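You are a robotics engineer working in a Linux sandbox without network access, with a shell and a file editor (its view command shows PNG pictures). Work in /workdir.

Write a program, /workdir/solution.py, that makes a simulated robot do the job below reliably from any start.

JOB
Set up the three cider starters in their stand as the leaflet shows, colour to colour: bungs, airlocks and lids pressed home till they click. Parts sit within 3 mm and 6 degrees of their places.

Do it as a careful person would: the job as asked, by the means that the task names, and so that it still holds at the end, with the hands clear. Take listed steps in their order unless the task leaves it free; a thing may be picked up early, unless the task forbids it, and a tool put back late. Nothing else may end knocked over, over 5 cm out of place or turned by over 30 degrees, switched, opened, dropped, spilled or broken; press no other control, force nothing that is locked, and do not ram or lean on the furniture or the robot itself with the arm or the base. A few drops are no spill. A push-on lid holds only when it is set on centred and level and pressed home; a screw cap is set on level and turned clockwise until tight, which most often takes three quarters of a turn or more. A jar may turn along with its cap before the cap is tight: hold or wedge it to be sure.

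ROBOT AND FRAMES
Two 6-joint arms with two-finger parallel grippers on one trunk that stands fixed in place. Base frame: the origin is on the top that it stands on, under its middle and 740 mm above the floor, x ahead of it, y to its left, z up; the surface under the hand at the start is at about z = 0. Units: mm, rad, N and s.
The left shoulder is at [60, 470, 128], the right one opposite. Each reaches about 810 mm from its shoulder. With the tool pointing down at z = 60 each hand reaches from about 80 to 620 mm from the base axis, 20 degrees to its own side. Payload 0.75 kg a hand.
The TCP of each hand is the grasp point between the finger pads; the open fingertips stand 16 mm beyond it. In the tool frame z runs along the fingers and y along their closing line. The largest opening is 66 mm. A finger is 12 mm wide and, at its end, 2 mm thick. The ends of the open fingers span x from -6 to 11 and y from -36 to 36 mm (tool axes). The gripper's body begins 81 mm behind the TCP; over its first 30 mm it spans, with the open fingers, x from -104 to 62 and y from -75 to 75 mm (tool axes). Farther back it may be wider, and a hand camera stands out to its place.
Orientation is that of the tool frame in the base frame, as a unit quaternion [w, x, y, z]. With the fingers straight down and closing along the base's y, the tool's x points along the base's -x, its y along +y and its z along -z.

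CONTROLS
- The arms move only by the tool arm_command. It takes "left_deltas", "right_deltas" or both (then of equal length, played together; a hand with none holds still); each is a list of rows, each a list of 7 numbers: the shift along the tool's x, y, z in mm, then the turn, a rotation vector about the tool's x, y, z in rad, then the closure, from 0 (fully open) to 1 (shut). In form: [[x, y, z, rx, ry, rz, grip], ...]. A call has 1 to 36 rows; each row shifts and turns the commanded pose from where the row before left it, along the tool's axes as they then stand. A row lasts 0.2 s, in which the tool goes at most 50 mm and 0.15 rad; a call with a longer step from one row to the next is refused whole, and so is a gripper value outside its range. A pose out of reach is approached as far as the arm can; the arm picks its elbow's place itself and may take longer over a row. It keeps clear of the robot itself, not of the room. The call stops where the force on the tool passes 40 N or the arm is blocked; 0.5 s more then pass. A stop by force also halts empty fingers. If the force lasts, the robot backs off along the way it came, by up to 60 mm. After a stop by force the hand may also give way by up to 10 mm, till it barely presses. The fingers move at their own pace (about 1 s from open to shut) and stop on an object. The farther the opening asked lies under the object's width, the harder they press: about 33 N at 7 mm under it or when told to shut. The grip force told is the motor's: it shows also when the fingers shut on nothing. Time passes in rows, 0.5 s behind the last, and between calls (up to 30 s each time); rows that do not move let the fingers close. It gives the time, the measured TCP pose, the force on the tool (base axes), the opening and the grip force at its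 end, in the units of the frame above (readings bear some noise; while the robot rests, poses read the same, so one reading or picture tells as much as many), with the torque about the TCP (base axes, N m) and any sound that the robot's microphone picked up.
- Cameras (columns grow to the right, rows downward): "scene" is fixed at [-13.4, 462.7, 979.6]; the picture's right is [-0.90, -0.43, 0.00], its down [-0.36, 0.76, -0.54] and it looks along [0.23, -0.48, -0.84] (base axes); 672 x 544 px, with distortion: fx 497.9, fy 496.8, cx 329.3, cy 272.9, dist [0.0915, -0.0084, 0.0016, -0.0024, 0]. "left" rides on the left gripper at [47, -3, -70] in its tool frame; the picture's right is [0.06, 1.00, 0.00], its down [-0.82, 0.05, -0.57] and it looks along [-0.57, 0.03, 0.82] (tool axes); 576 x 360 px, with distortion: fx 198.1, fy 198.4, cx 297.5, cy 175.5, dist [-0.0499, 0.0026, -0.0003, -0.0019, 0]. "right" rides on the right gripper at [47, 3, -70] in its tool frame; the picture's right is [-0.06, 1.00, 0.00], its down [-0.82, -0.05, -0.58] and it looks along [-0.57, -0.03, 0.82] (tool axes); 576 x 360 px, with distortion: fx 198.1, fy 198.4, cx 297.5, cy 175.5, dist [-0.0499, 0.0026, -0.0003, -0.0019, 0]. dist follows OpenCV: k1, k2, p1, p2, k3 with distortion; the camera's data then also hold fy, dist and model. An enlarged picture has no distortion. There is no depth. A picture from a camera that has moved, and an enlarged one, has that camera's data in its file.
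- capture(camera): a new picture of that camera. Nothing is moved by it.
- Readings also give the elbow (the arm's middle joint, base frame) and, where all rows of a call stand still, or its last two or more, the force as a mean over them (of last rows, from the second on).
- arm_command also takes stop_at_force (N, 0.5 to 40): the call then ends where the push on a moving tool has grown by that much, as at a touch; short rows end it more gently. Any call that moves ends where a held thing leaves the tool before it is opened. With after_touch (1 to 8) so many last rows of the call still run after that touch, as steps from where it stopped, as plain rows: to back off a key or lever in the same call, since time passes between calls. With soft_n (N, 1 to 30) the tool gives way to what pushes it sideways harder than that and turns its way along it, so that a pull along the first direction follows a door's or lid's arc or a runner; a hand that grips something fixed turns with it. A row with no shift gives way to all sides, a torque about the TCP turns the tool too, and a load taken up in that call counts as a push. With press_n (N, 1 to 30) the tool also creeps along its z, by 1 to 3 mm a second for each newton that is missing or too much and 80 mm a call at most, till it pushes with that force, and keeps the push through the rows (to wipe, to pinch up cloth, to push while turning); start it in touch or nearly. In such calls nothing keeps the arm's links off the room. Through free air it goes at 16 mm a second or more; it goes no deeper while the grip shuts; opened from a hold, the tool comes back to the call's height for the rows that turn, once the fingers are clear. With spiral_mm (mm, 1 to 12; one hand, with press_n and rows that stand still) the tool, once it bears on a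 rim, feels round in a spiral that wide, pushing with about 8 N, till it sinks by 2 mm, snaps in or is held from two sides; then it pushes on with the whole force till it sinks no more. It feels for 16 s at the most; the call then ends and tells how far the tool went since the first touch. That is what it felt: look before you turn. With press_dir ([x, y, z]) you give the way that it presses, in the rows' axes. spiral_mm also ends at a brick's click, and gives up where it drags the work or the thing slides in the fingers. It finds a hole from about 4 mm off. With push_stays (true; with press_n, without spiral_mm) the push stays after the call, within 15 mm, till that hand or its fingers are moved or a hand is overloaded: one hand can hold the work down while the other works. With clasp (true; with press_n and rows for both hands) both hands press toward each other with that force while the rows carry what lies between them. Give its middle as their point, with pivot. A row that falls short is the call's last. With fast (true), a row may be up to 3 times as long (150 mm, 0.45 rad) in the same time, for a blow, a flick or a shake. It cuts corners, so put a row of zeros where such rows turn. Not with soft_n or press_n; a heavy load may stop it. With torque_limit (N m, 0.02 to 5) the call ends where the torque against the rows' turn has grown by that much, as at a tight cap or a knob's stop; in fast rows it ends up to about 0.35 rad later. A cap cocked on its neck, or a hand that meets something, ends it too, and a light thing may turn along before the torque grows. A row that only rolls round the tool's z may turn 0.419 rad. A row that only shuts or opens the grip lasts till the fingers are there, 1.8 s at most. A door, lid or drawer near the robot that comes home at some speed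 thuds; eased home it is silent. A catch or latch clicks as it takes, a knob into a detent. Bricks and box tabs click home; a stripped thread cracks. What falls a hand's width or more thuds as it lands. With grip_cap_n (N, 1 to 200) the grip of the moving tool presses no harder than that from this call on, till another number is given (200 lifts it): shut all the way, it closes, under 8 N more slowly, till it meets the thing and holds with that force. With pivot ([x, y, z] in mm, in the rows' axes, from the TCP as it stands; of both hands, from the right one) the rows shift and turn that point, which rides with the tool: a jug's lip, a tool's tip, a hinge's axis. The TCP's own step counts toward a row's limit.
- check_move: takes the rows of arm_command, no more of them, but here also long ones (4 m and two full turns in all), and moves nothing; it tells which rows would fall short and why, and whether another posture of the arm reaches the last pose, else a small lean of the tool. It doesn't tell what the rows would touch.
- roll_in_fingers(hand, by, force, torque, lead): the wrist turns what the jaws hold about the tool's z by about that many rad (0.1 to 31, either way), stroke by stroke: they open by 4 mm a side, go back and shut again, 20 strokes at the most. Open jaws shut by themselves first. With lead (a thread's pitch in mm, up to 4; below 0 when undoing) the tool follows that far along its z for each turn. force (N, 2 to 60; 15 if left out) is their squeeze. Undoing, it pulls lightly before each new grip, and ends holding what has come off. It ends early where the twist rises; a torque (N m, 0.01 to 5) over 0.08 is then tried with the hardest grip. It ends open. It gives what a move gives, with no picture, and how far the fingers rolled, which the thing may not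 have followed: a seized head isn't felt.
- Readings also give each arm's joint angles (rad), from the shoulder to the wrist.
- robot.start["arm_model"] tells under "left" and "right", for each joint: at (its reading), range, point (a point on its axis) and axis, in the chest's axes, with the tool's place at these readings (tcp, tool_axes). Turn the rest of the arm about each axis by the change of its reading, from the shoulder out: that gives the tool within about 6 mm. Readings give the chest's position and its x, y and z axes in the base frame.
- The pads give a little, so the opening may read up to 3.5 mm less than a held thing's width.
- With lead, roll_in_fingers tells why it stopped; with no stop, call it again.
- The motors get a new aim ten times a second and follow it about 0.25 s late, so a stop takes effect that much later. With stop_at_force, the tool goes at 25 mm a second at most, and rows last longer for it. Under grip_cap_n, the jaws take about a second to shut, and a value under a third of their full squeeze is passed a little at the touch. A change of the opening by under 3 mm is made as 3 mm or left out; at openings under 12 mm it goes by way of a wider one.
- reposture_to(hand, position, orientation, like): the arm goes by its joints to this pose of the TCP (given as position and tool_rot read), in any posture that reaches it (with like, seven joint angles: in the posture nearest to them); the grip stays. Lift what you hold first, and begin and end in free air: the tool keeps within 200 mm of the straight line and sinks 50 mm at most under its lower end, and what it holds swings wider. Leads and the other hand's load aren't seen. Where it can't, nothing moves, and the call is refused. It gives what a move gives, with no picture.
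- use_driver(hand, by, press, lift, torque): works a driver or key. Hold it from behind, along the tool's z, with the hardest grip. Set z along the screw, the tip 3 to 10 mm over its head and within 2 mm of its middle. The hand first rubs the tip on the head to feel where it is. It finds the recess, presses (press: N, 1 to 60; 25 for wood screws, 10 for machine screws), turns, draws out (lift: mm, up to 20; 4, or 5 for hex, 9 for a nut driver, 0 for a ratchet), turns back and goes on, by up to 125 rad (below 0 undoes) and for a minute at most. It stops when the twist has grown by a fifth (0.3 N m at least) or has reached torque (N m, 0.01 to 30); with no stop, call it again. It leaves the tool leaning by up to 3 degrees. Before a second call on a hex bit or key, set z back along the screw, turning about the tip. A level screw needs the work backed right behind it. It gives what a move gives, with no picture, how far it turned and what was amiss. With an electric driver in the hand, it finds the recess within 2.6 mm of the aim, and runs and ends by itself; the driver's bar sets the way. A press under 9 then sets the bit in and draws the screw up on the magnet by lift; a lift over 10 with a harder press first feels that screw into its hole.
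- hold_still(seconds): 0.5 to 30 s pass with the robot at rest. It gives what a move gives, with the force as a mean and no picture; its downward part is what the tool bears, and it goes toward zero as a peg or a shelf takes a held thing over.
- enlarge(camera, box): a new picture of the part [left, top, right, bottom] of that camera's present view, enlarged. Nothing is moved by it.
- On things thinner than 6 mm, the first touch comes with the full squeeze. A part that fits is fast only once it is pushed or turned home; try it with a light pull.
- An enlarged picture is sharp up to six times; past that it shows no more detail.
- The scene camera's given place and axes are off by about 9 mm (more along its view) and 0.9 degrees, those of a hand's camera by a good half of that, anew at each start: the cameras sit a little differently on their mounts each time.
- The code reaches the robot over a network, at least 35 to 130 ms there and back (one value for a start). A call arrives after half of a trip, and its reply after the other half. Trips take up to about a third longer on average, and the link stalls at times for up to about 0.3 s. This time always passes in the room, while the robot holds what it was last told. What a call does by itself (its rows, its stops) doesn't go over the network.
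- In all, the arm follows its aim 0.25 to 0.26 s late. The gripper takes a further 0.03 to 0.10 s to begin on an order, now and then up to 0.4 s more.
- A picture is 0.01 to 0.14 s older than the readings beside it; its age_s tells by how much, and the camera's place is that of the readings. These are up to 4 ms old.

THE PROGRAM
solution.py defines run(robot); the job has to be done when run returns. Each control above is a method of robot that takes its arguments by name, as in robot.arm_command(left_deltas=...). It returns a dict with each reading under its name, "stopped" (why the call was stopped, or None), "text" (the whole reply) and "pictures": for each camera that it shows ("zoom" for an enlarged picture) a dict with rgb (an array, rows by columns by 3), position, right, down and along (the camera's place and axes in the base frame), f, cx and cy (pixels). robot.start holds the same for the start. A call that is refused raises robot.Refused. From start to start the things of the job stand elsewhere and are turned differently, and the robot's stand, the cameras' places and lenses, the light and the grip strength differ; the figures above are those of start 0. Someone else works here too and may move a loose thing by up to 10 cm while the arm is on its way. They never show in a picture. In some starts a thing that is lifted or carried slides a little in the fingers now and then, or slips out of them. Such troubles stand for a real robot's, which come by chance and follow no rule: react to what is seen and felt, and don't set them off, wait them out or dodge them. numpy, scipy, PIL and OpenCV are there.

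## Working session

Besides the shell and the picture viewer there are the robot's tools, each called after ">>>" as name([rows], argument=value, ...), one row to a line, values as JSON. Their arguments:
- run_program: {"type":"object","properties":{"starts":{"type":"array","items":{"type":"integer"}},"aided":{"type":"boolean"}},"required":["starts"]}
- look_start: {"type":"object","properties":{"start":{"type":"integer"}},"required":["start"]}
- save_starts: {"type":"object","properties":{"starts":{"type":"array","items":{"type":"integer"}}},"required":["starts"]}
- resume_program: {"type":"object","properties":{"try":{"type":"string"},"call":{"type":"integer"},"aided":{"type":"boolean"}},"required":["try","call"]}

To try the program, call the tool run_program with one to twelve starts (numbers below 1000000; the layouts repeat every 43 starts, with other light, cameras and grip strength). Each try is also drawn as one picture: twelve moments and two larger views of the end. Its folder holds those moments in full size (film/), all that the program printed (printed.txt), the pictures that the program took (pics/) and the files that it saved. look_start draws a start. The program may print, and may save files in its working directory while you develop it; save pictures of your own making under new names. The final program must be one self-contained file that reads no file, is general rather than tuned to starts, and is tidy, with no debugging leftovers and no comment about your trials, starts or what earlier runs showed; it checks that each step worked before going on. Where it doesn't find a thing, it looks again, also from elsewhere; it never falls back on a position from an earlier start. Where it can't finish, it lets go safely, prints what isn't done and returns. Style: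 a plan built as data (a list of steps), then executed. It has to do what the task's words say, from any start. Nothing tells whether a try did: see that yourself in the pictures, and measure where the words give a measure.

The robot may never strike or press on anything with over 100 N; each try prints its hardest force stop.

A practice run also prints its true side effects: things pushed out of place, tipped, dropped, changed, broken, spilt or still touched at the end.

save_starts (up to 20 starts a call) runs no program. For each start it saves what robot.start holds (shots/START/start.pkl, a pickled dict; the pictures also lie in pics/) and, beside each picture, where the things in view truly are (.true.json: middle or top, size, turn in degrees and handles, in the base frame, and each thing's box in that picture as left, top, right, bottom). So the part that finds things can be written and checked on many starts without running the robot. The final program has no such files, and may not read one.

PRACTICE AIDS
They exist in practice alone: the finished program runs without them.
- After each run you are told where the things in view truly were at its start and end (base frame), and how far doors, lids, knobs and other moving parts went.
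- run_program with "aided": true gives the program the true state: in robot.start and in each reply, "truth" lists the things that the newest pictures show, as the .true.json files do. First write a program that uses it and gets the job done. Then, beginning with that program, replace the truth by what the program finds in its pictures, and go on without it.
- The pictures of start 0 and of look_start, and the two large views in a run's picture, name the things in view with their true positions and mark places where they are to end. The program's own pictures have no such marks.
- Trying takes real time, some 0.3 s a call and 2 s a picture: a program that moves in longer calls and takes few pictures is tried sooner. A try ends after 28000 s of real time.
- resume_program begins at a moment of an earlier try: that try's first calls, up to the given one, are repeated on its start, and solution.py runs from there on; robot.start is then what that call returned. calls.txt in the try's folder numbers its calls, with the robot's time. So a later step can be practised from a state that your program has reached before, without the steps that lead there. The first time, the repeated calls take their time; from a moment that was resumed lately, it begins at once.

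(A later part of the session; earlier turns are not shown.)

>>> run_program(starts=[97,86,87,88,90,92,93,94,95,96,98,99], aided=true)

```text
start 97: the program ran to its end; ended at 301 s after 241 calls; force stops 0; side effects: none; picture: runs/027_start97/film.png
truly, at the start (base frame, mm): bottle stand middle [380.0, 150.0, 16.0], turned -90.0 degrees; yellow starter bottle middle [293.0, 445.0, 61.0], turned 175.0 degrees; float bell middle [539.0, -147.0, 17.0], turned 122.0 degrees; green starter bottle middle [582.0, 479.0, 61.0], turned -169.0 degrees; float bell middle [531.0, -256.0, 17.0], turned -6.0 degrees; red starter bottle middle [488.0, 180.0, 61.0], turned -92.0 degrees; float bell middle [196.0, -218.0, 17.0], turned -8.0 degrees; yellow bung middle [247.0, 138.0, 13.0], turned -157.0 degrees; yellow airlock middle [480.0, -161.0, 17.0], turned -86.0 degrees; yellow airlock lid middle [125.0, -153.0, 6.0], turned 54.0 degrees; green bung middle [274.0, 248.0, 13.0], turned -25.0 degrees; green airlock middle [118.0, -17.0, 17.0], turned -15.0 degrees; green airlock lid middle [282.0, 29.0, 6.0], turned 85.0 degrees; red bung middle [303.0, 595.0, 13.0], turned -175.0 degrees; red airlock middle [511.0, -11.0, 17.0], turned 87.0 degrees; red airlock lid middle [150.0, 119.0, 6.0], turned -121.0 degrees
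truly, at the end (base frame, mm): bottle stand middle [380.0, 150.0, 16.0], turned -90.0 degrees; yellow starter bottle middle [383.0, 246.0, 69.0], turned 146.0 degrees; float bell middle [539.0, -147.0, 17.0], turned 122.0 degrees; green starter bottle middle [385.0, 150.0, 69.0], turned 142.0 degrees; float bell middle [531.0, -256.0, 17.0], turned -6.0 degrees; red starter bottle middle [383.0, 55.0, 69.0], turned -114.0 degrees; float bell middle [196.0, -218.0, 17.0], turned -8.0 degrees; yellow bung middle [247.0, 138.0, 13.0], turned -157.0 degrees; yellow airlock middle [203.0, 41.0, 17.0], turned 30.0 degrees; yellow airlock lid middle [125.0, -153.0, 6.0], turned 54.0 degrees; green bung middle [274.0, 248.0, 13.0], turned -25.0 degrees; green airlock middle [118.0, -17.0, 17.0], turned -15.0 degrees; green airlock lid middle [282.0, 29.0, 6.0], turned 85.0 degrees; red bung middle [303.0, 595.0, 13.0], turned -175.0 degrees; red airlock middle [511.0, -11.0, 17.0], turned 87.0 degrees; red airlock lid middle [150.0, 119.0, 6.0], turned -121.0 degrees
gauge [-0.1 -1.7] -0.19 err [0.7 0.6 0.3 0.1 0.5 0.7 0.7 0.4 0.3 0.5 0.1 0.8 0.5 0.5 0.5 0.4]  [] walls [ 784.  876. -568.] holder [ 440. -148.] leaflet [584. 132.]
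Trouble: injected drop of the red bottle
Not done: yellow bung (not fitted), green bung (not fitted), red bung (not fitted), yellow airlock (not fitted), green airlock (not fitted), red airlock (not fitted), bell (not fitted), bell (not fitted), bell (not fitted), yellow lid (not fitted), green lid (not fitted), red lid (not fitted)
calls 241 t 300.7

start 86: the program ran to its end; ended at 510 s after 367 calls; force stops 0; side effects: none; picture: runs/027_start86/film.png
truly, at the start (base frame, mm): bottle stand middle [218.0, -155.0, 16.0], turned -159.0 degrees; yellow starter bottle middle [405.0, 260.0, 61.0], turned -155.0 degrees; float bell middle [454.0, -4.0, 17.0], turned -93.0 degrees; green starter bottle middle [469.0, 162.0, 61.0], turned -68.0 degrees; float bell middle [337.0, -383.0, 17.0], turned 102.0 degrees; red starter bottle middle [89.0, 295.0, 61.0], turned -153.0 degrees; float bell middle [258.0, -553.0, 17.0], turned -107.0 degrees; yellow bung middle [410.0, 55.0, 13.0], turned -137.0 degrees; yellow airlock middle [484.0, -462.0, 17.0], turned 35.0 degrees; yellow airlock lid middle [245.0, -493.0, 6.0], turned -7.0 degrees; green bung middle [219.0, 162.0, 13.0], turned 51.0 degrees; green airlock middle [436.0, -223.0, 17.0], turned -120.0 degrees; green airlock lid middle [260.0, -310.0, 6.0], turned 55.0 degrees; red bung middle [246.0, 93.0, 13.0], turned -117.0 degrees; red airlock middle [269.0, -421.0, 17.0], turned -20.0 degrees; red airlock lid middle [137.0, -338.0, 6.0], turned -44.0 degrees
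truly, at the end (base frame, mm): bottle stand middle [218.0, -155.0, 16.0], turned -158.0 degrees; yellow starter bottle middle [307.0, -124.0, 69.0], turned -152.0 degrees; float bell middle [454.0, -4.0, 17.0], turned -93.0 degrees; green starter bottle middle [219.0, -160.0, 69.0], turned 13.0 degrees; float bell middle [337.0, -383.0, 17.0], turned 102.0 degrees; red starter bottle middle [131.0, -195.0, 69.0], turned 140.0 degrees; float bell middle [258.0, -553.0, 17.0], turned -107.0 degrees; yellow bung middle [410.0, 55.0, 13.0], turned -137.0 degrees; yellow airlock middle [484.0, -462.0, 17.0], turned 35.0 degrees; yellow airlock lid middle [245.0, -493.0, 6.0], turned -7.0 degrees; green bung middle [219.0, 162.0, 13.0], turned 51.0 degrees; green airlock middle [436.0, -223.0, 17.0], turned -120.0 degrees; green airlock lid middle [260.0, -310.0, 6.0], turned 55.0 degrees; red bung middle [246.0, 93.0, 13.0], turned -117.0 degrees; red airlock middle [269.0, -421.0, 17.0], turned -20.0 degrees; red airlock lid middle [137.0, -338.0, 6.0], turned -44.0 degrees
gauge [-5.7 -1.8] -0.2 err [0.6 0.2 0.9 0.2 0.6 0.7 0.4 1.  0.5 0.8 0.4 1.3 1.1 0.7 0.7 0.8]  [] walls [ 736.  628. -828.] holder [ 396. -396.] leaflet [540. -88.]
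Trouble: injected drop of the red bottle
Trouble: injected drop of the green bottle
Trouble: injected drop of the yellow bottle
Not done: yellow bung (not fitted), green bung (not fitted), red bung (not fitted), yellow airlock (not fitted), green airlock (not fitted), red airlock (not fitted), bell (not fitted), bell (not fitted), bell (not fitted), yellow lid (not fitted), green lid (not fitted), red lid (not fitted)
calls 367 t 510.3

start 87: the program ran to its end; ended at 561 s after 420 calls; force stops 0; side effects: none; picture: runs/027_start87/film.png
truly, at the start (base frame, mm): bottle stand middle [427.0, 84.0, 16.0], turned 104.0 degrees; yellow starter bottle middle [202.0, 440.0, 61.0], turned -108.0 degrees; float bell middle [193.0, -158.0, 17.0], turned -31.0 degrees; green starter bottle middle [482.0, 324.0, 61.0], turned -84.0 degrees; float bell middle [254.0, -162.0, 17.0], turned 93.0 degrees; red starter bottle middle [217.0, 177.0, 61.0], turned -77.0 degrees; float bell middle [116.0, -181.0, 17.0], turned 76.0 degrees; yellow bung middle [267.0, 265.0, 13.0], turned 164.0 degrees; yellow airlock middle [277.0, -68.0, 17.0], turned -121.0 degrees; yellow airlock lid middle [192.0, -17.0, 6.0], turned 139.0 degrees; green bung middle [218.0, 96.0, 13.0], turned 91.0 degrees; green airlock middle [189.0, -378.0, 17.0], turned -56.0 degrees; green airlock lid middle [502.0, -236.0, 6.0], turned -14.0 degrees; red bung middle [331.0, 324.0, 13.0], turned -106.0 degrees; red airlock middle [333.0, -428.0, 17.0], turned 73.0 degrees; red airlock lid middle [339.0, -183.0, 6.0], turned 134.0 degrees
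truly, at the end (base frame, mm): bottle stand middle [427.0, 84.0, 16.0], turned 104.0 degrees; yellow starter bottle middle [445.0, -9.0, 69.0], turned -67.0 degrees; float bell middle [193.0, -158.0, 17.0], turned -31.0 degrees; green starter bottle middle [422.0, 84.0, 69.0], turned -88.0 degrees; float bell middle [254.0, -162.0, 17.0], turned 93.0 degrees; red starter bottle middle [399.0, 176.0, 69.0], turned 26.0 degrees; float bell middle [116.0, -181.0, 17.0], turned 76.0 degrees; yellow bung middle [285.0, 265.0, 15.0], turned 148.0 degrees; yellow airlock middle [277.0, -68.0, 17.0], turned -121.0 degrees; yellow airlock lid middle [192.0, -17.0, 6.0], turned 139.0 degrees; green bung middle [218.0, 95.0, 13.0], turned 91.0 degrees; green airlock middle [189.0, -378.0, 17.0], turned -56.0 degrees; green airlock lid middle [502.0, -236.0, 6.0], turned -14.0 degrees; red bung middle [331.0, 324.0, 13.0], turned -106.0 degrees; red airlock middle [333.0, -428.0, 17.0], turned 73.0 degrees; red airlock lid middle [339.0, -183.0, 6.0], turned 134.0 degrees
gauge [-5.6  1.1] 0.34 err [0.7 1.  0.6 0.7 0.3 0.3 0.3 0.9 0.5 0.6 0.3 0.2 0.5 0.2 0.1 0.8]  [] walls [ 784.  772. -676.] holder [ 444. -252.] leaflet [560.  24.]
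Trouble: injected drop of the yellow bottle
Trouble: the yellow bottle is not where it was
Trouble: injected drop of the green bottle
Trouble: injected drop of the red bottle
Not done: yellow bung (not fitted), green bung (not fitted), red bung (not fitted), yellow airlock (not fitted), green airlock (not fitted), red airlock (not fitted), bell (not fitted), bell (not fitted), bell (not fitted), yellow lid (not fitted), green lid (not fitted), red lid (not fitted)
calls 420 t 561.2

start 88: the program ran to its end; ended at 420 s after 312 calls; force stops 0; side effects: none; picture: runs/027_start88/film.png
truly, at the start (base frame, mm): bottle stand middle [211.0, 81.0, 16.0], turned 1.0 degrees; yellow starter bottle middle [45.0, 293.0, 61.0], turned -104.0 degrees; float bell middle [120.0, -69.0, 17.0], turned -147.0 degrees; green starter bottle middle [391.0, 194.0, 61.0], turned 73.0 degrees; float bell middle [161.0, -1.0, 17.0], turned -12.0 degrees; red starter bottle middle [312.0, 472.0, 61.0], turned 160.0 degrees; float bell middle [212.0, -89.0, 17.0], turned 137.0 degrees; yellow bung middle [290.0, 275.0, 13.0], turned -20.0 degrees; yellow airlock middle [390.0, -20.0, 17.0], turned 95.0 degrees; yellow airlock lid middle [127.0, -163.0, 6.0], turned 92.0 degrees; green bung middle [270.0, 188.0, 13.0], turned -89.0 degrees; green airlock middle [268.0, -128.0, 17.0], turned 82.0 degrees; green airlock lid middle [507.0, -258.0, 6.0], turned 23.0 degrees; red bung middle [401.0, 280.0, 13.0], turned -21.0 degrees; red airlock middle [171.0, -275.0, 17.0], turned 63.0 degrees; red airlock lid middle [255.0, -362.0, 6.0], turned -136.0 degrees
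truly, at the end (base frame, mm): bottle stand middle [211.0, 80.0, 16.0], turned 1.0 degrees; yellow starter bottle middle [116.0, 85.0, 69.0], turned -19.0 degrees; float bell middle [120.0, -69.0, 17.0], turned -147.0 degrees; green starter bottle middle [211.0, 86.0, 69.0], turned -176.0 degrees; float bell middle [161.0, -1.0, 17.0], turned -12.0 degrees; red starter bottle middle [360.0, 753.0, 28.0], turned 73.0 degrees; float bell middle [212.0, -89.0, 17.0], turned 137.0 degrees; yellow bung middle [290.0, 275.0, 13.0], turned -20.0 degrees; yellow airlock middle [390.0, -20.0, 17.0], turned 95.0 degrees; yellow airlock lid middle [127.0, -163.0, 6.0], turned 92.0 degrees; green bung middle [270.0, 188.0, 13.0], turned -89.0 degrees; green airlock middle [268.0, -128.0, 17.0], turned 82.0 degrees; green airlock lid middle [507.0, -258.0, 6.0], turned 23.0 degrees; red bung middle [401.0, 280.0, 13.0], turned -21.0 degrees; red airlock middle [171.0, -275.0, 17.0], turned 63.0 degrees; red airlock lid middle [255.0, -362.0, 6.0], turned -136.0 degrees
gauge [-3.5  3.1] -0.07 err [0.6 0.2 0.8 0.5 0.2 0.7 0.3 0.5 0.4 0.7 0.4 0.1 0.3 0.4 0.4 0.3]  [] walls [ 688.  772. -672.] holder [ 344. -252.] leaflet [468.  28.]
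Trouble: injected drop of the green bottle
Trouble: injected drop of the yellow bottle
Trouble: injected drop of the red bottle
Trouble: the red bottle is nowhere to be seen
Trouble: no way to get at the red bottle
Trouble: no way to get at the red bottle
Trouble: no way to get at the red bottle
Trouble: no way to get at the red bottle
Trouble: no way to get at the red bottle
Trouble: no way to get at the red bottle
Trouble: no way to get at the red bottle
Trouble: no way to get at the red bottle
Trouble: no way to get at the red bottle
Trouble: no way to get at the red bottle
Trouble: no way to get at the red bottle
Trouble: no way to get at the red bottle
Trouble: no way to get at the red bottle
Trouble: no way to get at the red bottle
Trouble: no way to get at the red bottle
Trouble: no way to get at the red bottle
ABORT
calls 312 t 420.3

start 90: the program ran to its end; ended at 470 s after 381 calls; force stops 0; side effects: none; picture: runs/027_start90/film.png
truly, at the start (base frame, mm): bottle stand middle [381.0, 190.0, 16.0], turned 82.0 degrees; yellow starter bottle middle [443.0, 533.0, 61.0], turned -147.0 degrees; float bell middle [202.0, 161.0, 17.0], turned 42.0 degrees; green starter bottle middle [477.0, 397.0, 61.0], turned -5.0 degrees; float bell middle [264.0, -175.0, 17.0], turned -33.0 degrees; red starter bottle middle [502.0, 220.0, 61.0], turned 162.0 degrees; yellow bung middle [283.0, 570.0, 13.0], turned 175.0 degrees; yellow airlock middle [458.0, -25.0, 17.0], turned -62.0 degrees; yellow airlock lid middle [369.0, -20.0, 6.0], turned -67.0 degrees; green bung middle [215.0, 245.0, 13.0], turned 14.0 degrees; green airlock middle [224.0, -18.0, 17.0], turned -2.0 degrees; green airlock lid middle [260.0, 136.0, 6.0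], turned -87.0 degrees; red bung middle [311.0, 430.0, 13.0], turned -170.0 degrees; red airlock middle [457.0, -337.0, 17.0], turned 133.0 degrees; red airlock lid middle [324.0, -134.0, 6.0], turned -82.0 degrees; airlock holder middle [440.0, -150.0, 13.0], turned -90.0 degrees
truly, at the end (base frame, mm): bottle stand middle [381.0, 190.0, 16.0], turned 82.0 degrees; yellow starter bottle middle [364.0, 97.0, 69.0], turned 122.0 degrees; float bell middle [202.0, 161.0, 17.0], turned 42.0 degrees; green starter bottle middle [378.0, 192.0, 69.0], turned -30.0 degrees; float bell middle [264.0, -175.0, 17.0], turned -33.0 degrees; red starter bottle middle [389.0, 286.0, 69.0], turned -165.0 degrees; float bell middle [496.0, 134.0, 17.0], turned 160.0 degrees; yellow bung middle [283.0, 570.0, 13.0], turned 175.0 degrees; yellow airlock middle [458.0, -25.0, 17.0], turned -62.0 degrees; yellow airlock lid middle [369.0, -20.0, 6.0], turned -67.0 degrees; green bung middle [215.0, 245.0, 13.0], turned 14.0 degrees; green airlock middle [224.0, -18.0, 17.0], turned -2.0 degrees; green airlock lid middle [260.0, 136.0, 6.0], turned -87.0 degrees; red bung middle [311.0, 430.0, 13.0], turned -170.0 degrees; red airlock middle [457.0, -337.0, 17.0], turned 133.0 degrees; red airlock lid middle [324.0, -134.0, 6.0], turned -82.0 degrees
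gauge [ 1.3 -0.2] 0.37 err [0.1 0.4 0.8 0.4 0.7 0.3 0.6 0.7 0.2 0.4 0.2 0.5 0.2 0.2 0.5 0.4]  [] walls [ 780.  872. -572.] holder [ 436. -152.] leaflet [584. 136.]
Trouble: injected drop of the yellow bottle
Trouble: stopped in row 4 (left hand): the held thing left the tool
Trouble: injected drop of the red bottle
Trouble: injected drop of the green bottle
Trouble: stopped in row 4 (left hand): the held thing left the tool
Not done: yellow bung (not fitted), green bung (not fitted), red bung (not fitted), yellow airlock (not fitted), green airlock (not fitted), red airlock (not fitted), bell (not fitted), bell (not fitted), bell (not fitted), yellow lid (not fitted), green lid (not fitted), red lid (not fitted)
calls 381 t 470.1

start 92: the program ran to its end; ended at 516 s after 380 calls; force stops 0; side effects: none; picture: runs/027_start92/film.png
truly, at the start (base frame, mm): bottle stand middle [329.0, 21.0, 16.0], turned 177.0 degrees; yellow starter bottle middle [382.0, 321.0, 61.0], turned 145.0 degrees; float bell middle [492.0, -284.0, 17.0], turned -53.0 degrees; green starter bottle middle [95.0, 321.0, 61.0], turned -167.0 degrees; float bell middle [206.0, -206.0, 17.0], turned 150.0 degrees; red starter bottle middle [292.0, 432.0, 61.0], turned -15.0 degrees; float bell middle [181.0, -252.0, 17.0], turned -84.0 degrees; yellow bung middle [418.0, 470.0, 13.0], turned 113.0 degrees; yellow airlock middle [314.0, -192.0, 17.0], turned -110.0 degrees; yellow airlock lid middle [33.0, -182.0, 6.0], turned -73.0 degrees; green bung middle [187.0, 305.0, 13.0], turned 34.0 degrees; green airlock middle [393.0, -113.0, 17.0], turned -84.0 degrees; green airlock lid middle [475.0, -109.0, 6.0], turned -77.0 degrees; red bung middle [181.0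, -82.0, 13.0], turned 133.0 degrees; red airlock middle [314.0, -495.0, 17.0], turned 59.0 degrees; red airlock lid middle [264.0, -285.0, 6.0], turned -36.0 degrees
truly, at the end (base frame, mm): bottle stand middle [329.0, 21.0, 16.0], turned 177.0 degrees; yellow starter bottle middle [422.0, 12.0, 69.0], turned -179.0 degrees; float bell middle [492.0, -284.0, 17.0], turned -53.0 degrees; green starter bottle middle [328.0, 18.0, 69.0], turned 30.0 degrees; float bell middle [206.0, -206.0, 17.0], turned 150.0 degrees; red starter bottle middle [233.0, 22.0, 69.0], turned -74.0 degrees; float bell middle [181.0, -252.0, 17.0], turned -84.0 degrees; yellow airlock middle [314.0, -192.0, 17.0], turned -110.0 degrees; yellow airlock lid middle [33.0, -182.0, 6.0], turned -73.0 degrees; green bung middle [187.0, 305.0, 13.0], turned 34.0 degrees; green airlock middle [393.0, -113.0, 17.0], turned -84.0 degrees; green airlock lid middle [475.0, -109.0, 6.0], turned -77.0 degrees; red bung middle [181.0, -82.0, 13.0], turned 133.0 degrees; red airlock middle [314.0, -495.0, 17.0], turned 59.0 degrees; red airlock lid middle [264.0, -285.0, 6.0], turned -36.0 degrees; airlock holder middle [390.0, -300.0, 13.0], turned -90.0 degrees
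gauge [-7.4  0.3] 0.49 err [0.8 0.4 1.  1.  0.4 0.3 0.2 0.5 0.9 0.8 0.4 0.2 0.4 0.6 0.7 0.4]  [] walls [ 744.  720. -724.] holder [ 396. -304.] leaflet [544. -44.]
Trouble: injected drop of the yellow bottle
Trouble: the yellow bottle is not where it was
Trouble: injected drop of the red bottle
Trouble: injected drop of the green bottle
Not done: yellow bung (not fitted), green bung (not fitted), red bung (not fitted), yellow airlock (not fitted), green airlock (not fitted), red airlock (not fitted), bell (not fitted), bell (not fitted), bell (not fitted), yellow lid (not fitted), green lid (not fitted), red lid (not fitted)
calls 380 t 516.0

start 93: the program ran to its end; ended at 508 s after 368 calls; force stops 0; side effects: none; picture: runs/027_start93/film.png
truly, at the start (base frame, mm): bottle stand middle [364.0, 39.0, 16.0], turned -88.0 degrees; yellow starter bottle middle [476.0, 218.0, 61.0], turned 89.0 degrees; float bell middle [518.0, -40.0, 17.0], turned -70.0 degrees; green starter bottle middle [497.0, 341.0, 61.0], turned -91.0 degrees; float bell middle [272.0, -420.0, 17.0], turned 46.0 degrees; red starter bottle middle [485.0, 92.0, 61.0], turned 31.0 degrees; float bell middle [252.0, -74.0, 17.0], turned 63.0 degrees; yellow bung middle [365.0, 401.0, 13.0], turned 55.0 degrees; yellow airlock middle [467.0, -23.0, 17.0], turned -97.0 degrees; yellow airlock lid middle [524.0, -286.0, 6.0], turned -30.0 degrees; green bung middle [237.0, 299.0, 13.0], turned -52.0 degrees; green airlock middle [222.0, -338.0, 17.0], turned 105.0 degrees; green airlock lid middle [206.0, 157.0, 6.0], turned -32.0 degrees; red bung middle [526.0, 438.0, 13.0], turned -98.0 degrees; red airlock middle [476.0, -110.0, 17.0], turned 103.0 degrees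; red airlock lid middle [252.0, 0.0, 6.0], turned 107.0 degrees
truly, at the end (base frame, mm): bottle stand middle [362.0, 39.0, 16.0], turned -88.0 degrees; yellow starter bottle middle [363.0, 134.0, 69.0], turned 104.0 degrees; float bell middle [454.0, -70.0, 17.0], turned -65.0 degrees; green starter bottle middle [365.0, 40.0, 69.0], turned 174.0 degrees; float bell middle [272.0, -420.0, 17.0], turned 46.0 degrees; red starter bottle middle [368.0, -56.0, 69.0], turned 47.0 degrees; float bell middle [252.0, -74.0, 17.0], turned 63.0 degrees; yellow bung middle [365.0, 401.0, 13.0], turned 55.0 degrees; yellow airlock middle [420.0, -418.0, 17.0], turned -89.0 degrees; yellow airlock lid middle [524.0, -286.0, 6.0], turned -30.0 degrees; green bung middle [237.0, 299.0, 13.0], turned -52.0 degrees; green airlock middle [222.0, -338.0, 17.0], turned 105.0 degrees; green airlock lid middle [206.0, 157.0, 6.0], turned -32.0 degrees; red bung middle [526.0, 438.0, 13.0], turned -98.0 degrees; red airlock middle [468.0, -113.0, 17.0], turned -168.0 degrees; red airlock lid middle [252.0, 0.0, 6.0], turned 107.0 degrees
gauge [-3.4 -0.9] 0.56 err [0.5 0.8 1.2 0.4 1.3 0.9 0.6 0.9 0.4 1.  0.8 0.7 0.9 0.2 0.8 0.6]  [] walls [ 784.  768. -676.] holder [ 440. -252.] leaflet [584.  32.]
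Trouble: injected drop of the red bottle
Trouble: injected drop of the green bottle
Trouble: injected drop of the yellow bottle
Not done: yellow bung (not fitted), green bung (not fitted), red bung (not fitted), yellow airlock (not fitted), green airlock (not fitted), red airlock (not fitted), bell (not fitted), bell (not fitted), bell (not fitted), yellow lid (not fitted), green lid (not fitted), red lid (not fitted)
calls 368 t 507.7

start 94: the program ran to its end; ended at 355 s after 280 calls; force stops 0; side effects: none; picture: runs/027_start94/film.png
truly, at the start (base frame, mm): bottle stand middle [264.0, 14.0, 16.0], turned 89.0 degrees; yellow starter bottle middle [277.0, 311.0, 61.0], turned -171.0 degrees; float bell middle [182.0, 9.0, 17.0], turned 176.0 degrees; green starter bottle middle [414.0, 239.0, 61.0], turned 64.0 degrees; float bell middle [104.0, -273.0, 17.0], turned -145.0 degrees; red starter bottle middle [377.0, 95.0, 61.0], turned 61.0 degrees; yellow bung middle [368.0, -44.0, 13.0], turned -160.0 degrees; yellow airlock middle [483.0, -316.0, 17.0], turned -15.0 degrees; yellow airlock lid middle [505.0, -389.0, 6.0], turned 56.0 degrees; green bung middle [22.0, 224.0, 13.0], turned -102.0 degrees; green airlock middle [394.0, -146.0, 17.0], turned -65.0 degrees; green airlock lid middle [34.0, -153.0, 6.0], turned 45.0 degrees; red bung middle [101.0, 307.0, 13.0], turned -21.0 degrees; red airlock middle [198.0, -214.0, 17.0], turned 115.0 degrees; red airlock lid middle [75.0, 57.0, 6.0], turned -3.0 degrees; airlock holder middle [340.0, -300.0, 13.0], turned -90.0 degrees
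truly, at the end (base frame, mm): bottle stand middle [264.0, 14.0, 16.0], turned 89.0 degrees; yellow starter bottle middle [258.0, -80.0, 69.0], turned 151.0 degrees; float bell middle [182.0, 9.0, 17.0], turned 176.0 degrees; green starter bottle middle [259.0, 14.0, 69.0], turned 84.0 degrees; red starter bottle middle [261.0, 110.0, 69.0], turned 66.0 degrees; yellow bung middle [368.0, -44.0, 13.0], turned -160.0 degrees; yellow airlock middle [483.0, -316.0, 17.0], turned -15.0 degrees; yellow airlock lid middle [505.0, -389.0, 6.0], turned 56.0 degrees; green bung middle [22.0, 224.0, 13.0], turned -102.0 degrees; green airlock middle [394.0, -146.0, 17.0], turned -65.0 degrees; green airlock lid middle [34.0, -153.0, 6.0], turned 45.0 degrees; red bung middle [101.0, 307.0, 13.0], turned -21.0 degrees; red airlock middle [198.0, -214.0, 17.0], turned 115.0 degrees; red airlock lid middle [75.0, 57.0, 6.0], turned -3.0 degrees; airlock holder middle [340.0, -300.0, 13.0], turned -90.0 degrees
gauge [-1.1  2.6] -0.79 err [0.8 0.7 0.3 0.2 0.3 0.3 0.8 0.4 0.3 1.  0.6 1.1 0.3 0.4 0.5 0.7]  [] walls [ 684.  724. -720.] holder [ 344. -300.] leaflet [464. -36.]
Trouble: injected drop of the yellow bottle
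Trouble: injected drop of the green bottle
Trouble: injected drop of the red bottle
Not done: yellow bung (not fitted), green bung (not fitted), red bung (not fitted), yellow airlock (not fitted), green airlock (not fitted), red airlock (not fitted), bell (not fitted), bell (not fitted), bell (not fitted), yellow lid (not fitted), green lid (not fitted), red lid (not fitted)
calls 280 t 355.4

start 95: the program ran to its end; ended at 547 s after 390 calls; force stops 0; side effects: none; picture: runs/027_start95/film.png
truly, at the start (base frame, mm): bottle stand middle [361.0, 171.0, 16.0], turned -92.0 degrees; yellow starter bottle middle [560.0, 554.0, 61.0], turned 34.0 degrees; float bell middle [233.0, 33.0, 17.0], turned -164.0 degrees; green starter bottle middle [498.0, 117.0, 61.0], turned 58.0 degrees; float bell middle [411.0, -25.0, 17.0], turned -161.0 degrees; red starter bottle middle [475.0, 262.0, 61.0], turned 174.0 degrees; float bell middle [296.0, -16.0, 17.0], turned -79.0 degrees; yellow bung middle [236.0, 216.0, 13.0], turned 99.0 degrees; yellow airlock middle [543.0, -196.0, 17.0], turned -63.0 degrees; yellow airlock lid middle [227.0, -176.0, 6.0], turned 39.0 degrees; green bung middle [263.0, 457.0, 13.0], turned 32.0 degrees; green airlock middle [487.0, -9.0, 17.0], turned 26.0 degrees; green airlock lid middle [367.0, -124.0, 6.0], turned -141.0 degrees; red bung middle [514.0, 407.0, 13.0], turned -75.0 degrees; red airlock middle [348.0, -220.0, 17.0], turned -98.0 degrees; red airlock lid middle [172.0, -326.0, 6.0], turned 124.0 degrees
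truly, at the end (base frame, mm): bottle stand middle [360.0, 171.0, 16.0], turned -92.0 degrees; yellow starter bottle middle [367.0, 265.0, 69.0], turned 91.0 degrees; float bell middle [233.0, 33.0, 17.0], turned -164.0 degrees; green starter bottle middle [364.0, 172.0, 69.0], turned 5.0 degrees; float bell middle [397.0, -16.0, 17.0], turned 166.0 degrees; red starter bottle middle [361.0, 76.0, 69.0], turned 172.0 degrees; float bell middle [296.0, -16.0, 17.0], turned -79.0 degrees; yellow bung middle [236.0, 216.0, 13.0], turned 99.0 degrees; yellow airlock middle [543.0, -196.0, 17.0], turned -63.0 degrees; yellow airlock lid middle [227.0, -176.0, 6.0], turned 39.0 degrees; green bung middle [263.0, 457.0, 13.0], turned 32.0 degrees; green airlock middle [393.0, -45.0, 17.0], turned 106.0 degrees; green airlock lid middle [367.0, -124.0, 6.0], turned -141.0 degrees; red bung middle [514.0, 407.0, 13.0], turned -75.0 degrees; red airlock middle [348.0, -220.0, 17.0], turned -98.0 degrees; red airlock lid middle [172.0, -326.0, 6.0], turned 124.0 degrees
gauge [-2.2  0.5] -0.7 err [ 0.4  0.3  0.4  0.5  0.4  0.2 19.9  0.3  0.3  0.5  0.4  0.6  0.5  0.4  0.3  0.5] BAD ['yellow airlock'] walls [ 788.  884. -568.] holder [ 444. -144.] leaflet [572. 124.]
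Trouble: injected drop of the yellow bottle
Trouble: injected drop of the red bottle
Trouble: injected drop of the green bottle
Not done: yellow bung (not fitted), green bung (not fitted), red bung (not fitted), yellow airlock (not fitted), green airlock (not fitted), red airlock (not fitted), bell (not fitted), bell (not fitted), bell (not fitted), yellow lid (not fitted), green lid (not fitted), red lid (not fitted)
calls 390 t 546.5

start 96: the program ran to its end; ended at 564 s after 404 calls; force stops 0; side effects: none; picture: runs/027_start96/film.png
truly, at the start (base frame, mm): bottle stand middle [308.0, 69.0, 16.0], turned 179.0 degrees; yellow starter bottle middle [557.0, 329.0, 61.0], turned 89.0 degrees; float bell middle [343.0, -214.0, 17.0], turned -173.0 degrees; green starter bottle middle [263.0, 374.0, 61.0], turned -121.0 degrees; float bell middle [363.0, -274.0, 17.0], turned -43.0 degrees; red starter bottle middle [415.0, 422.0, 61.0], turned -100.0 degrees; float bell middle [176.0, -8.0, 17.0], turned -93.0 degrees; yellow bung middle [274.0, 505.0, 13.0], turned -32.0 degrees; yellow airlock middle [378.0, -396.0, 17.0], turned -115.0 degrees; yellow airlock lid middle [254.0, -204.0, 6.0], turned -36.0 degrees; green bung middle [120.0, 202.0, 13.0], turned 151.0 degrees; green airlock middle [357.0, -63.0, 17.0], turned -24.0 degrees; green airlock lid middle [353.0, -148.0, 6.0], turned -89.0 degrees; red bung middle [219.0, 276.0, 13.0], turned 29.0 degrees; red airlock middle [312.0, -302.0, 17.0], turned -85.0 degrees; red airlock lid middle [164.0, -295.0, 6.0], turned 134.0 degrees
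truly, at the end (base frame, mm): bottle stand middle [308.0, 69.0, 16.0], turned 180.0 degrees; yellow starter bottle middle [402.0, 65.0, 69.0], turned 129.0 degrees; float bell middle [343.0, -214.0, 17.0], turned -173.0 degrees; green starter bottle middle [306.0, 65.0, 69.0], turned 102.0 degrees; float bell middle [363.0, -274.0, 17.0], turned -43.0 degrees; red starter bottle middle [212.0, 65.0, 69.0], turned -79.0 degrees; float bell middle [176.0, -8.0, 17.0], turned -93.0 degrees; yellow bung middle [274.0, 505.0, 13.0], turned -32.0 degrees; yellow airlock middle [378.0, -396.0, 17.0], turned -115.0 degrees; yellow airlock lid middle [254.0, -204.0, 6.0], turned -36.0 degrees; green bung middle [120.0, 202.0, 13.0], turned 151.0 degrees; green airlock middle [357.0, -63.0, 17.0], turned -24.0 degrees; green airlock lid middle [353.0, -148.0, 6.0], turned -89.0 degrees; red bung middle [219.0, 276.0, 13.0], turned 29.0 degrees; red airlock middle [312.0, -302.0, 17.0], turned -85.0 degrees; red airlock lid middle [164.0, -295.0, 6.0], turned 134.0 degrees
gauge [-4.6  1.9] -0.3 err [1.  0.7 0.4 1.1 0.7 0.5 0.1 0.5 0.4 0.3 0.9 0.3 0.7 0.9 0.2 0.8]  [] walls [ 784.  772. -668.] holder [ 444. -248.] leaflet [536. -16.]
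Trouble: injected drop of the yellow bottle
Trouble: injected drop of the red bottle
Trouble: injected drop of the green bottle
Not done: yellow bung (not fitted), green bung (not fitted), red bung (not fitted), yellow airlock (not fitted), green airlock (not fitted), red airlock (not fitted), bell (not fitted), bell (not fitted), bell (not fitted), yellow lid (not fitted), green lid (not fitted), red lid (not fitted)
calls 404 t 564.4

start 98: the program ran to its end; ended at 523 s after 351 calls; force stops 0; side effects: none; picture: runs/027_start98/film.png
truly, at the start (base frame, mm): bottle stand middle [402.0, 50.0, 16.0], turned -96.0 degrees; yellow starter bottle middle [378.0, 332.0, 61.0], turned 71.0 degrees; float bell middle [381.0, -176.0, 17.0], turned 59.0 degrees; green starter bottle middle [79.0, 248.0, 61.0], turned 178.0 degrees; float bell middle [300.0, -48.0, 17.0], turned 153.0 degrees; red starter bottle middle [540.0, 386.0, 61.0], turned 99.0 degrees; float bell middle [234.0, -235.0, 17.0], turned -85.0 degrees; yellow bung middle [223.0, 308.0, 13.0], turned 88.0 degrees; yellow airlock middle [136.0, -151.0, 17.0], turned 114.0 degrees; yellow airlock lid middle [320.0, -182.0, 6.0], turned 56.0 degrees; green bung middle [142.0, 328.0, 13.0], turned -31.0 degrees; green airlock middle [183.0, -42.0, 17.0], turned -67.0 degrees; green airlock lid middle [164.0, 65.0, 6.0], turned 13.0 degrees; red bung middle [233.0, 193.0, 13.0], turned -10.0 degrees; red airlock middle [528.0, -181.0, 17.0], turned 89.0 degrees; red airlock lid middle [511.0, -15.0, 6.0], turned -94.0 degrees
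truly, at the end (base frame, mm): bottle stand middle [402.0, 51.0, 16.0], turned -96.0 degrees; yellow starter bottle middle [415.0, 144.0, 69.0], turned 92.0 degrees; float bell middle [381.0, -176.0, 17.0], turned 59.0 degrees; green starter bottle middle [405.0, 51.0, 69.0], turned 54.0 degrees; float bell middle [300.0, -48.0, 17.0], turned 153.0 degrees; red starter bottle middle [395.0, -45.0, 69.0], turned -17.0 degrees; float bell middle [234.0, -235.0, 17.0], turned -85.0 degrees; yellow bung middle [223.0, 308.0, 13.0], turned 88.0 degrees; yellow airlock middle [136.0, -151.0, 17.0], turned 114.0 degrees; yellow airlock lid middle [320.0, -182.0, 6.0], turned 56.0 degrees; green bung middle [142.0, 328.0, 13.0], turned -31.0 degrees; green airlock middle [183.0, -42.0, 17.0], turned -67.0 degrees; green airlock lid middle [164.0, 65.0, 6.0], turned 13.0 degrees; red bung middle [233.0, 193.0, 13.0], turned -10.0 degrees; red airlock middle [528.0, -181.0, 17.0], turned 89.0 degrees; red airlock lid middle [511.0, -15.0, 6.0], turned -94.0 degrees
gauge [3.6 0.8] 0.0 err [0.7 0.3 0.9 0.3 0.4 0.1 0.5 0.1 0.5 0.1 0.4 0.5 0.1 0.6 0.3 0.4]  [] walls [ 776.  788. -672.] holder [ 436. -252.] leaflet [580.  28.]
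Trouble: injected drop of the yellow bottle
Trouble: injected drop of the red bottle
Trouble: no clear way for the right arm
Trouble: injected drop of the green bottle
Not done: yellow bung (not fitted), green bung (not fitted), red bung (not fitted), yellow airlock (not fitted), green airlock (not fitted), red airlock (not fitted), bell (not fitted), bell (not fitted), bell (not fitted), yellow lid (not fitted), green lid (not fitted), red lid (not fitted)
calls 351 t 523.2

start 99: the program ran to its end; ended at 569 s after 401 calls; force stops 1, the hardest at 53 N; side effects: none; picture: runs/027_start99/film.png
truly, at the start (base frame, mm): bottle stand middle [247.0, 120.0, 16.0], turned -11.0 degrees; yellow starter bottle middle [501.0, 274.0, 61.0], turned -103.0 degrees; float bell middle [220.0, -21.0, 17.0], turned -163.0 degrees; green starter bottle middle [396.0, 599.0, 61.0], turned -81.0 degrees; float bell middle [534.0, -232.0, 17.0], turned 167.0 degrees; red starter bottle middle [628.0, 393.0, 61.0], turned 123.0 degrees; float bell middle [509.0, -130.0, 17.0], turned -122.0 degrees; yellow bung middle [418.0, 251.0, 13.0], turned 29.0 degrees; yellow airlock middle [290.0, -131.0, 17.0], turned 79.0 degrees; yellow airlock lid middle [291.0, -254.0, 6.0], turned -21.0 degrees; green bung middle [189.0, 442.0, 13.0], turned -104.0 degrees; green airlock middle [302.0, -19.0, 17.0], turned 1.0 degrees; green airlock lid middle [461.0, -345.0, 6.0], turned -124.0 degrees; red bung middle [327.0, 434.0, 13.0], turned -175.0 degrees; red airlock middle [435.0, -28.0, 17.0], turned 55.0 degrees; red airlock lid middle [149.0, -266.0, 6.0], turned 109.0 degrees
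truly, at the end (base frame, mm): bottle stand middle [247.0, 120.0, 16.0], turned -11.0 degrees; yellow starter bottle middle [154.0, 143.0, 69.0], turned 172.0 degrees; float bell middle [220.0, -21.0, 17.0], turned -163.0 degrees; green starter bottle middle [247.0, 125.0, 69.0], turned -31.0 degrees; float bell middle [534.0, -232.0, 17.0], turned 167.0 degrees; red starter bottle middle [340.0, 105.0, 69.0], turned 2.0 degrees; float bell middle [509.0, -130.0, 17.0], turned -122.0 degrees; yellow bung middle [418.0, 251.0, 13.0], turned 29.0 degrees; yellow airlock middle [290.0, -131.0, 17.0], turned 79.0 degrees; yellow airlock lid middle [291.0, -254.0, 6.0], turned -21.0 degrees; green bung middle [189.0, 442.0, 13.0], turned -104.0 degrees; green airlock middle [302.0, -19.0, 17.0], turned 1.0 degrees; green airlock lid middle [461.0, -345.0, 6.0], turned -124.0 degrees; red bung middle [327.0, 434.0, 13.0], turned -175.0 degrees; red airlock middle [435.0, -28.0, 17.0], turned 55.0 degrees; red airlock lid middle [149.0, -266.0, 6.0], turned 109.0 degrees
gauge [-7.1  2. ] -0.06 err [0.2 0.7 1.5 0.5 0.6 0.3 0.5 0.7 0.6 1.3 0.4 0.4 0.2 1.  0.6 0.1]  [] walls [ 788.  824. -624.] holder [ 448. -200.] leaflet [592. -28.]
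Trouble: injected drop of the yellow bottle
Trouble: injected drop of the red bottle
Trouble: stopped in row 5 (left hand): the held thing left the tool
Trouble: stopped in row 1 (left hand): the force on the tool passed its limit at 53 N (the readings are from after the stop)
Trouble: stopped in row 4 (left hand): the held thing left the tool
Not done: yellow bung (not fitted), green bung (not fitted), red bung (not fitted), yellow airlock (not fitted), green airlock (not fitted), red airlock (not fitted), bell (not fitted), bell (not fitted), bell (not fitted), yellow lid (not fitted), green lid (not fitted), red lid (not fitted)
calls 401 t 568.5
```

```bash
cd /workdir; n=$(grep -n "row 5" runs/027_start99/trace.txt | head -1 | cut -d: -f1); awk -v n=$n 'NR>=n-10 && NR<=n+32' runs/027_start99/trace.txt | cut -c1-170; echo; grep -B3 -A4 "RECOVER stopped" runs/027_start90/trace.txt | cut -c1-170
```

```text
 158 t 220 RECOVER injected drop of the red bottle
 164 t 226 SEARCH red bottle
 166 t 232   at left [595. 340. 268.] q [-0.37  0.36  1.05  0.39  1.3   1.89] miss [-1.  -0.5 -1.6]
 168 t 232   spot red bottle sup 0.56/0.56 est-true [ 0.5 -0.4 -0.9] tilt 0/0 true [661. 382.  61.]
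 168 t 232 PICK red bottle red True
 171 t 243   at left [668. 381. 174.] q [-0.22  0.72  0.71  0.25  1.38 -0.64] miss [-1.1  0.2 -1.4]
 173 t 243   see_part red bottle sup 0.75/0.75 moved [ 0.   1.3 -0.7] est-true [ 0.5  0.9 -1.6] tilt 0/0 true [661. 382.  61.]
 175 t 245     descend 28 miss [ 0.8  0.2 -1.4] [-0.3 -0.2  0.3]
 177 t 246   see_part red bottle sup 0.76/0.76 moved [ 0.1 -0.3 -0.4] est-true [ 0.7  0.6 -2. ] tilt 0/0 true [661. 382.  61.]
 179 t 248     descend 0 miss [-0.6 -0.4  1.1] [-0.1 -0.3  0.3]
 182 t 253     !! left stopped in row 5 (left hand): the held thing left the tool; the commanded pose is now the measured one None F [-17.9, 4.8, -8.0] w 0.0
 182 t 253 RECOVER stopped in row 5 (left hand): the held thing left the tool
 188 t 261 SEARCH red bottle
 190 t 265   at left [480. 301. 286.] q [-0.51  0.3   1.    0.3   1.8  -1.99] miss [-7.5 -1.6 19.4]
 192 t 265   spot red bottle sup 0.77/0.78 est-true [-1.1 -0.1 -1. ] tilt 90/90 true [679. 307.  28.]
 192 t 265 PICK red bottle red True
 195 t 280   at left [684. 316.  83.] q [-0.05  0.83  0.96 -0.81  1.06 -1.46] miss [ 2.1  4.1 -1.1]
 197 t 280   see_part red bottle sup 0.62/0.62 moved [ 1.1 -0.1 -2.2] est-true [ 0.  -0.2 -3.2] tilt 90/90 true [679. 307.  28.]
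 201 t 284     descend 28 miss [-0.7  0.3 -0. ] [ 0.2  0.2 -0.1]
 203 t 285   see_part red bottle sup 0.66/0.67 moved [-0.4 -0.3 -0.2] est-true [-0.4 -0.5 -3.3] tilt 90/90 true [679. 307.  28.]
 205 t 287     descend 0 miss [ 0.2 -0.5 -0.3] [-0.1 -0.  -0. ]
 210 t 292   see_held red bottle sup 0.65/0.65 w 54.4 dG [ 0.5 -0.1 -0.1] [-0.  1.  0.] est-true [ 0.3 -1.2 -4. ] tilt 89/90 true [676. 307.  72.]
 210 t 292 PUT red bottle red True left lean -135 -134
 212 t 306   at left [330. 259.  84.] q [-0.48  0.47  1.58 -0.32  1.8  -0.48] miss [ 3.5 -0.8 -0.2]
 214 t 306   see_held red bottle sup 0.74/0.74 w 54.4 dG [-0.5 -0.1  0.9] [ 0. -1. -0.] est-true [-0.7  0.7 -2.4] tilt 91/92 true [317. 260.  84.]
 217 t 310     descend 6 miss [ 0.1 -0.2 -0.2] [-0.  -0.1  0.1]
 218 t 311     sink 6.0 push 1 off [-0.2  1.  -1.8] [ 0.  -0.1  0.1] Fz 1.4 
 219 t 312     sink 2.2 push 1 off [-0.2  1.  -2.2] [0.1 0.  0.1] Fz 7.4 
 223 t 316 PICK red bottle red True
 226 t 334   at left [259. 259.  85.] q [-1.38 -0.14  2.56  1.22  1.    0.85] miss [ 0.3 -1.6  2.4]
 228 t 334   see_part red bottle sup 0.70/0.70 moved [ 1.7  3.  -1.4] est-true [ 0.6 -0.4 -1.4] tilt 91/90 true [314. 266.  28.]
 229 t 336     descend 28 miss [-0.  -0.1  0.5] [ 0.2 -0.1  0.2]
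 231 t 337   see_part red bottle sup 0.70/0.70 moved [0.4 0.1 0. ] est-true [ 1.  -0.3 -1.4] tilt 91/90 true [314. 266.  28.]
 235 t 342     !! left stopped in row 1 (left hand): the force on the tool passed its limit at 53 N (the readings are from after the stop); the commanded pose is now the 
 235 t 342 RECOVER stopped in row 1 (left hand): the force on the tool passed its limit at 53 N (the readings are from after the stop)
 239 t 346 PICK red bottle red True
 242 t 362   at left [318. 265.  88.] q [-1.07 -0.14  2.47  1.2   0.79 -1.99] miss [-0.1  0.5  0. ]
 244 t 362   see_part red bottle sup 0.71/0.71 moved [ 4.3  0.8 -0.6] est-true [ 5.3  0.5 -2. ] tilt 90/90 true [314. 266.  28.]
 246 t 365     descend 28 miss [ 0.2 -0.2 -1. ] [-0.2  0.1  0.2]
 248 t 366   see_part red bottle sup 0.66/0.73 moved [2.8 0.  0.9] est-true [ 8.1  0.5 -1.1] tilt 91/90 true [314. 266.  28.]
 250 t 369     descend 0 miss [-0.2 -0.1  0.2] [-0.1  0.1  0.3]
 255 t 374   see_held red bottle sup 0.38/0.38 w 55.2 dG [0. 0. 0.] [0. 0. 0.] est-true [ 7.3  0.1 -1. ] tilt 90/90 true [312. 268.  80.]
 255 t 374 PUT red bottle red True left lean -45 -45

 165 t 256   see_part yellow bottle sup 0.84/0.85 moved [-0.3  0.2  0.2] est-true [ 1.6 -0.2  0.7] tilt 0/0 true [397. 481.  61.]
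 167 t 258     descend 0 miss [-0.  -0.7  0.3] [-0.1 -0.1 -0.1]
 170 t 262     !! left stopped in row 4 (left hand): the held thing left the tool; the commanded pose is now the measured one None F [-2.3, 0.2, -1.8] w 0.0
 170 t 262 RECOVER stopped in row 4 (left hand): the held thing left the tool
 176 t 268 SEARCH yellow bottle
 178 t 271   at left [325. 467. 261.] q [-0.2  -0.36  1.85  0.27  1.6   0.85] miss [-0.7 -1.3  2.5]
 180 t 271   spot yellow bottle sup 0.65/0.65 est-true [ 2.3 -0.1  0.7] tilt 1/0 true [396. 481.  61.]
 180 t 271 PICK yellow bottle yellow True
--
 324 t 411   see_part green bottle sup 0.83/0.84 moved [0.2 0.1 0.1] est-true [1.  0.3 0.8] tilt 0/0 true [474. 396.  61.]
 328 t 415     descend 0 miss [-0.5 -0.2 -1.1] [-0.1 -0.2 -0.5]
 331 t 419     !! left stopped in row 4 (left hand): the held thing left the tool; the commanded pose is now the measured one None F [-1.1, -0.2, -0.8] w 0.0
 331 t 419 RECOVER stopped in row 4 (left hand): the held thing left the tool
 337 t 424 SEARCH green bottle
 339 t 427   at left [418. 297. 284.] q [-0.66  0.01  1.44  0.45  1.55 -1.52] miss [-0.7 -1.1  3. ]
 341 t 427   spot green bottle sup 0.77/0.77 est-true [0.5 0.2 0. ] tilt 0/0 true [474. 397.  61.]
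 341 t 427 PICK green bottle green True
```

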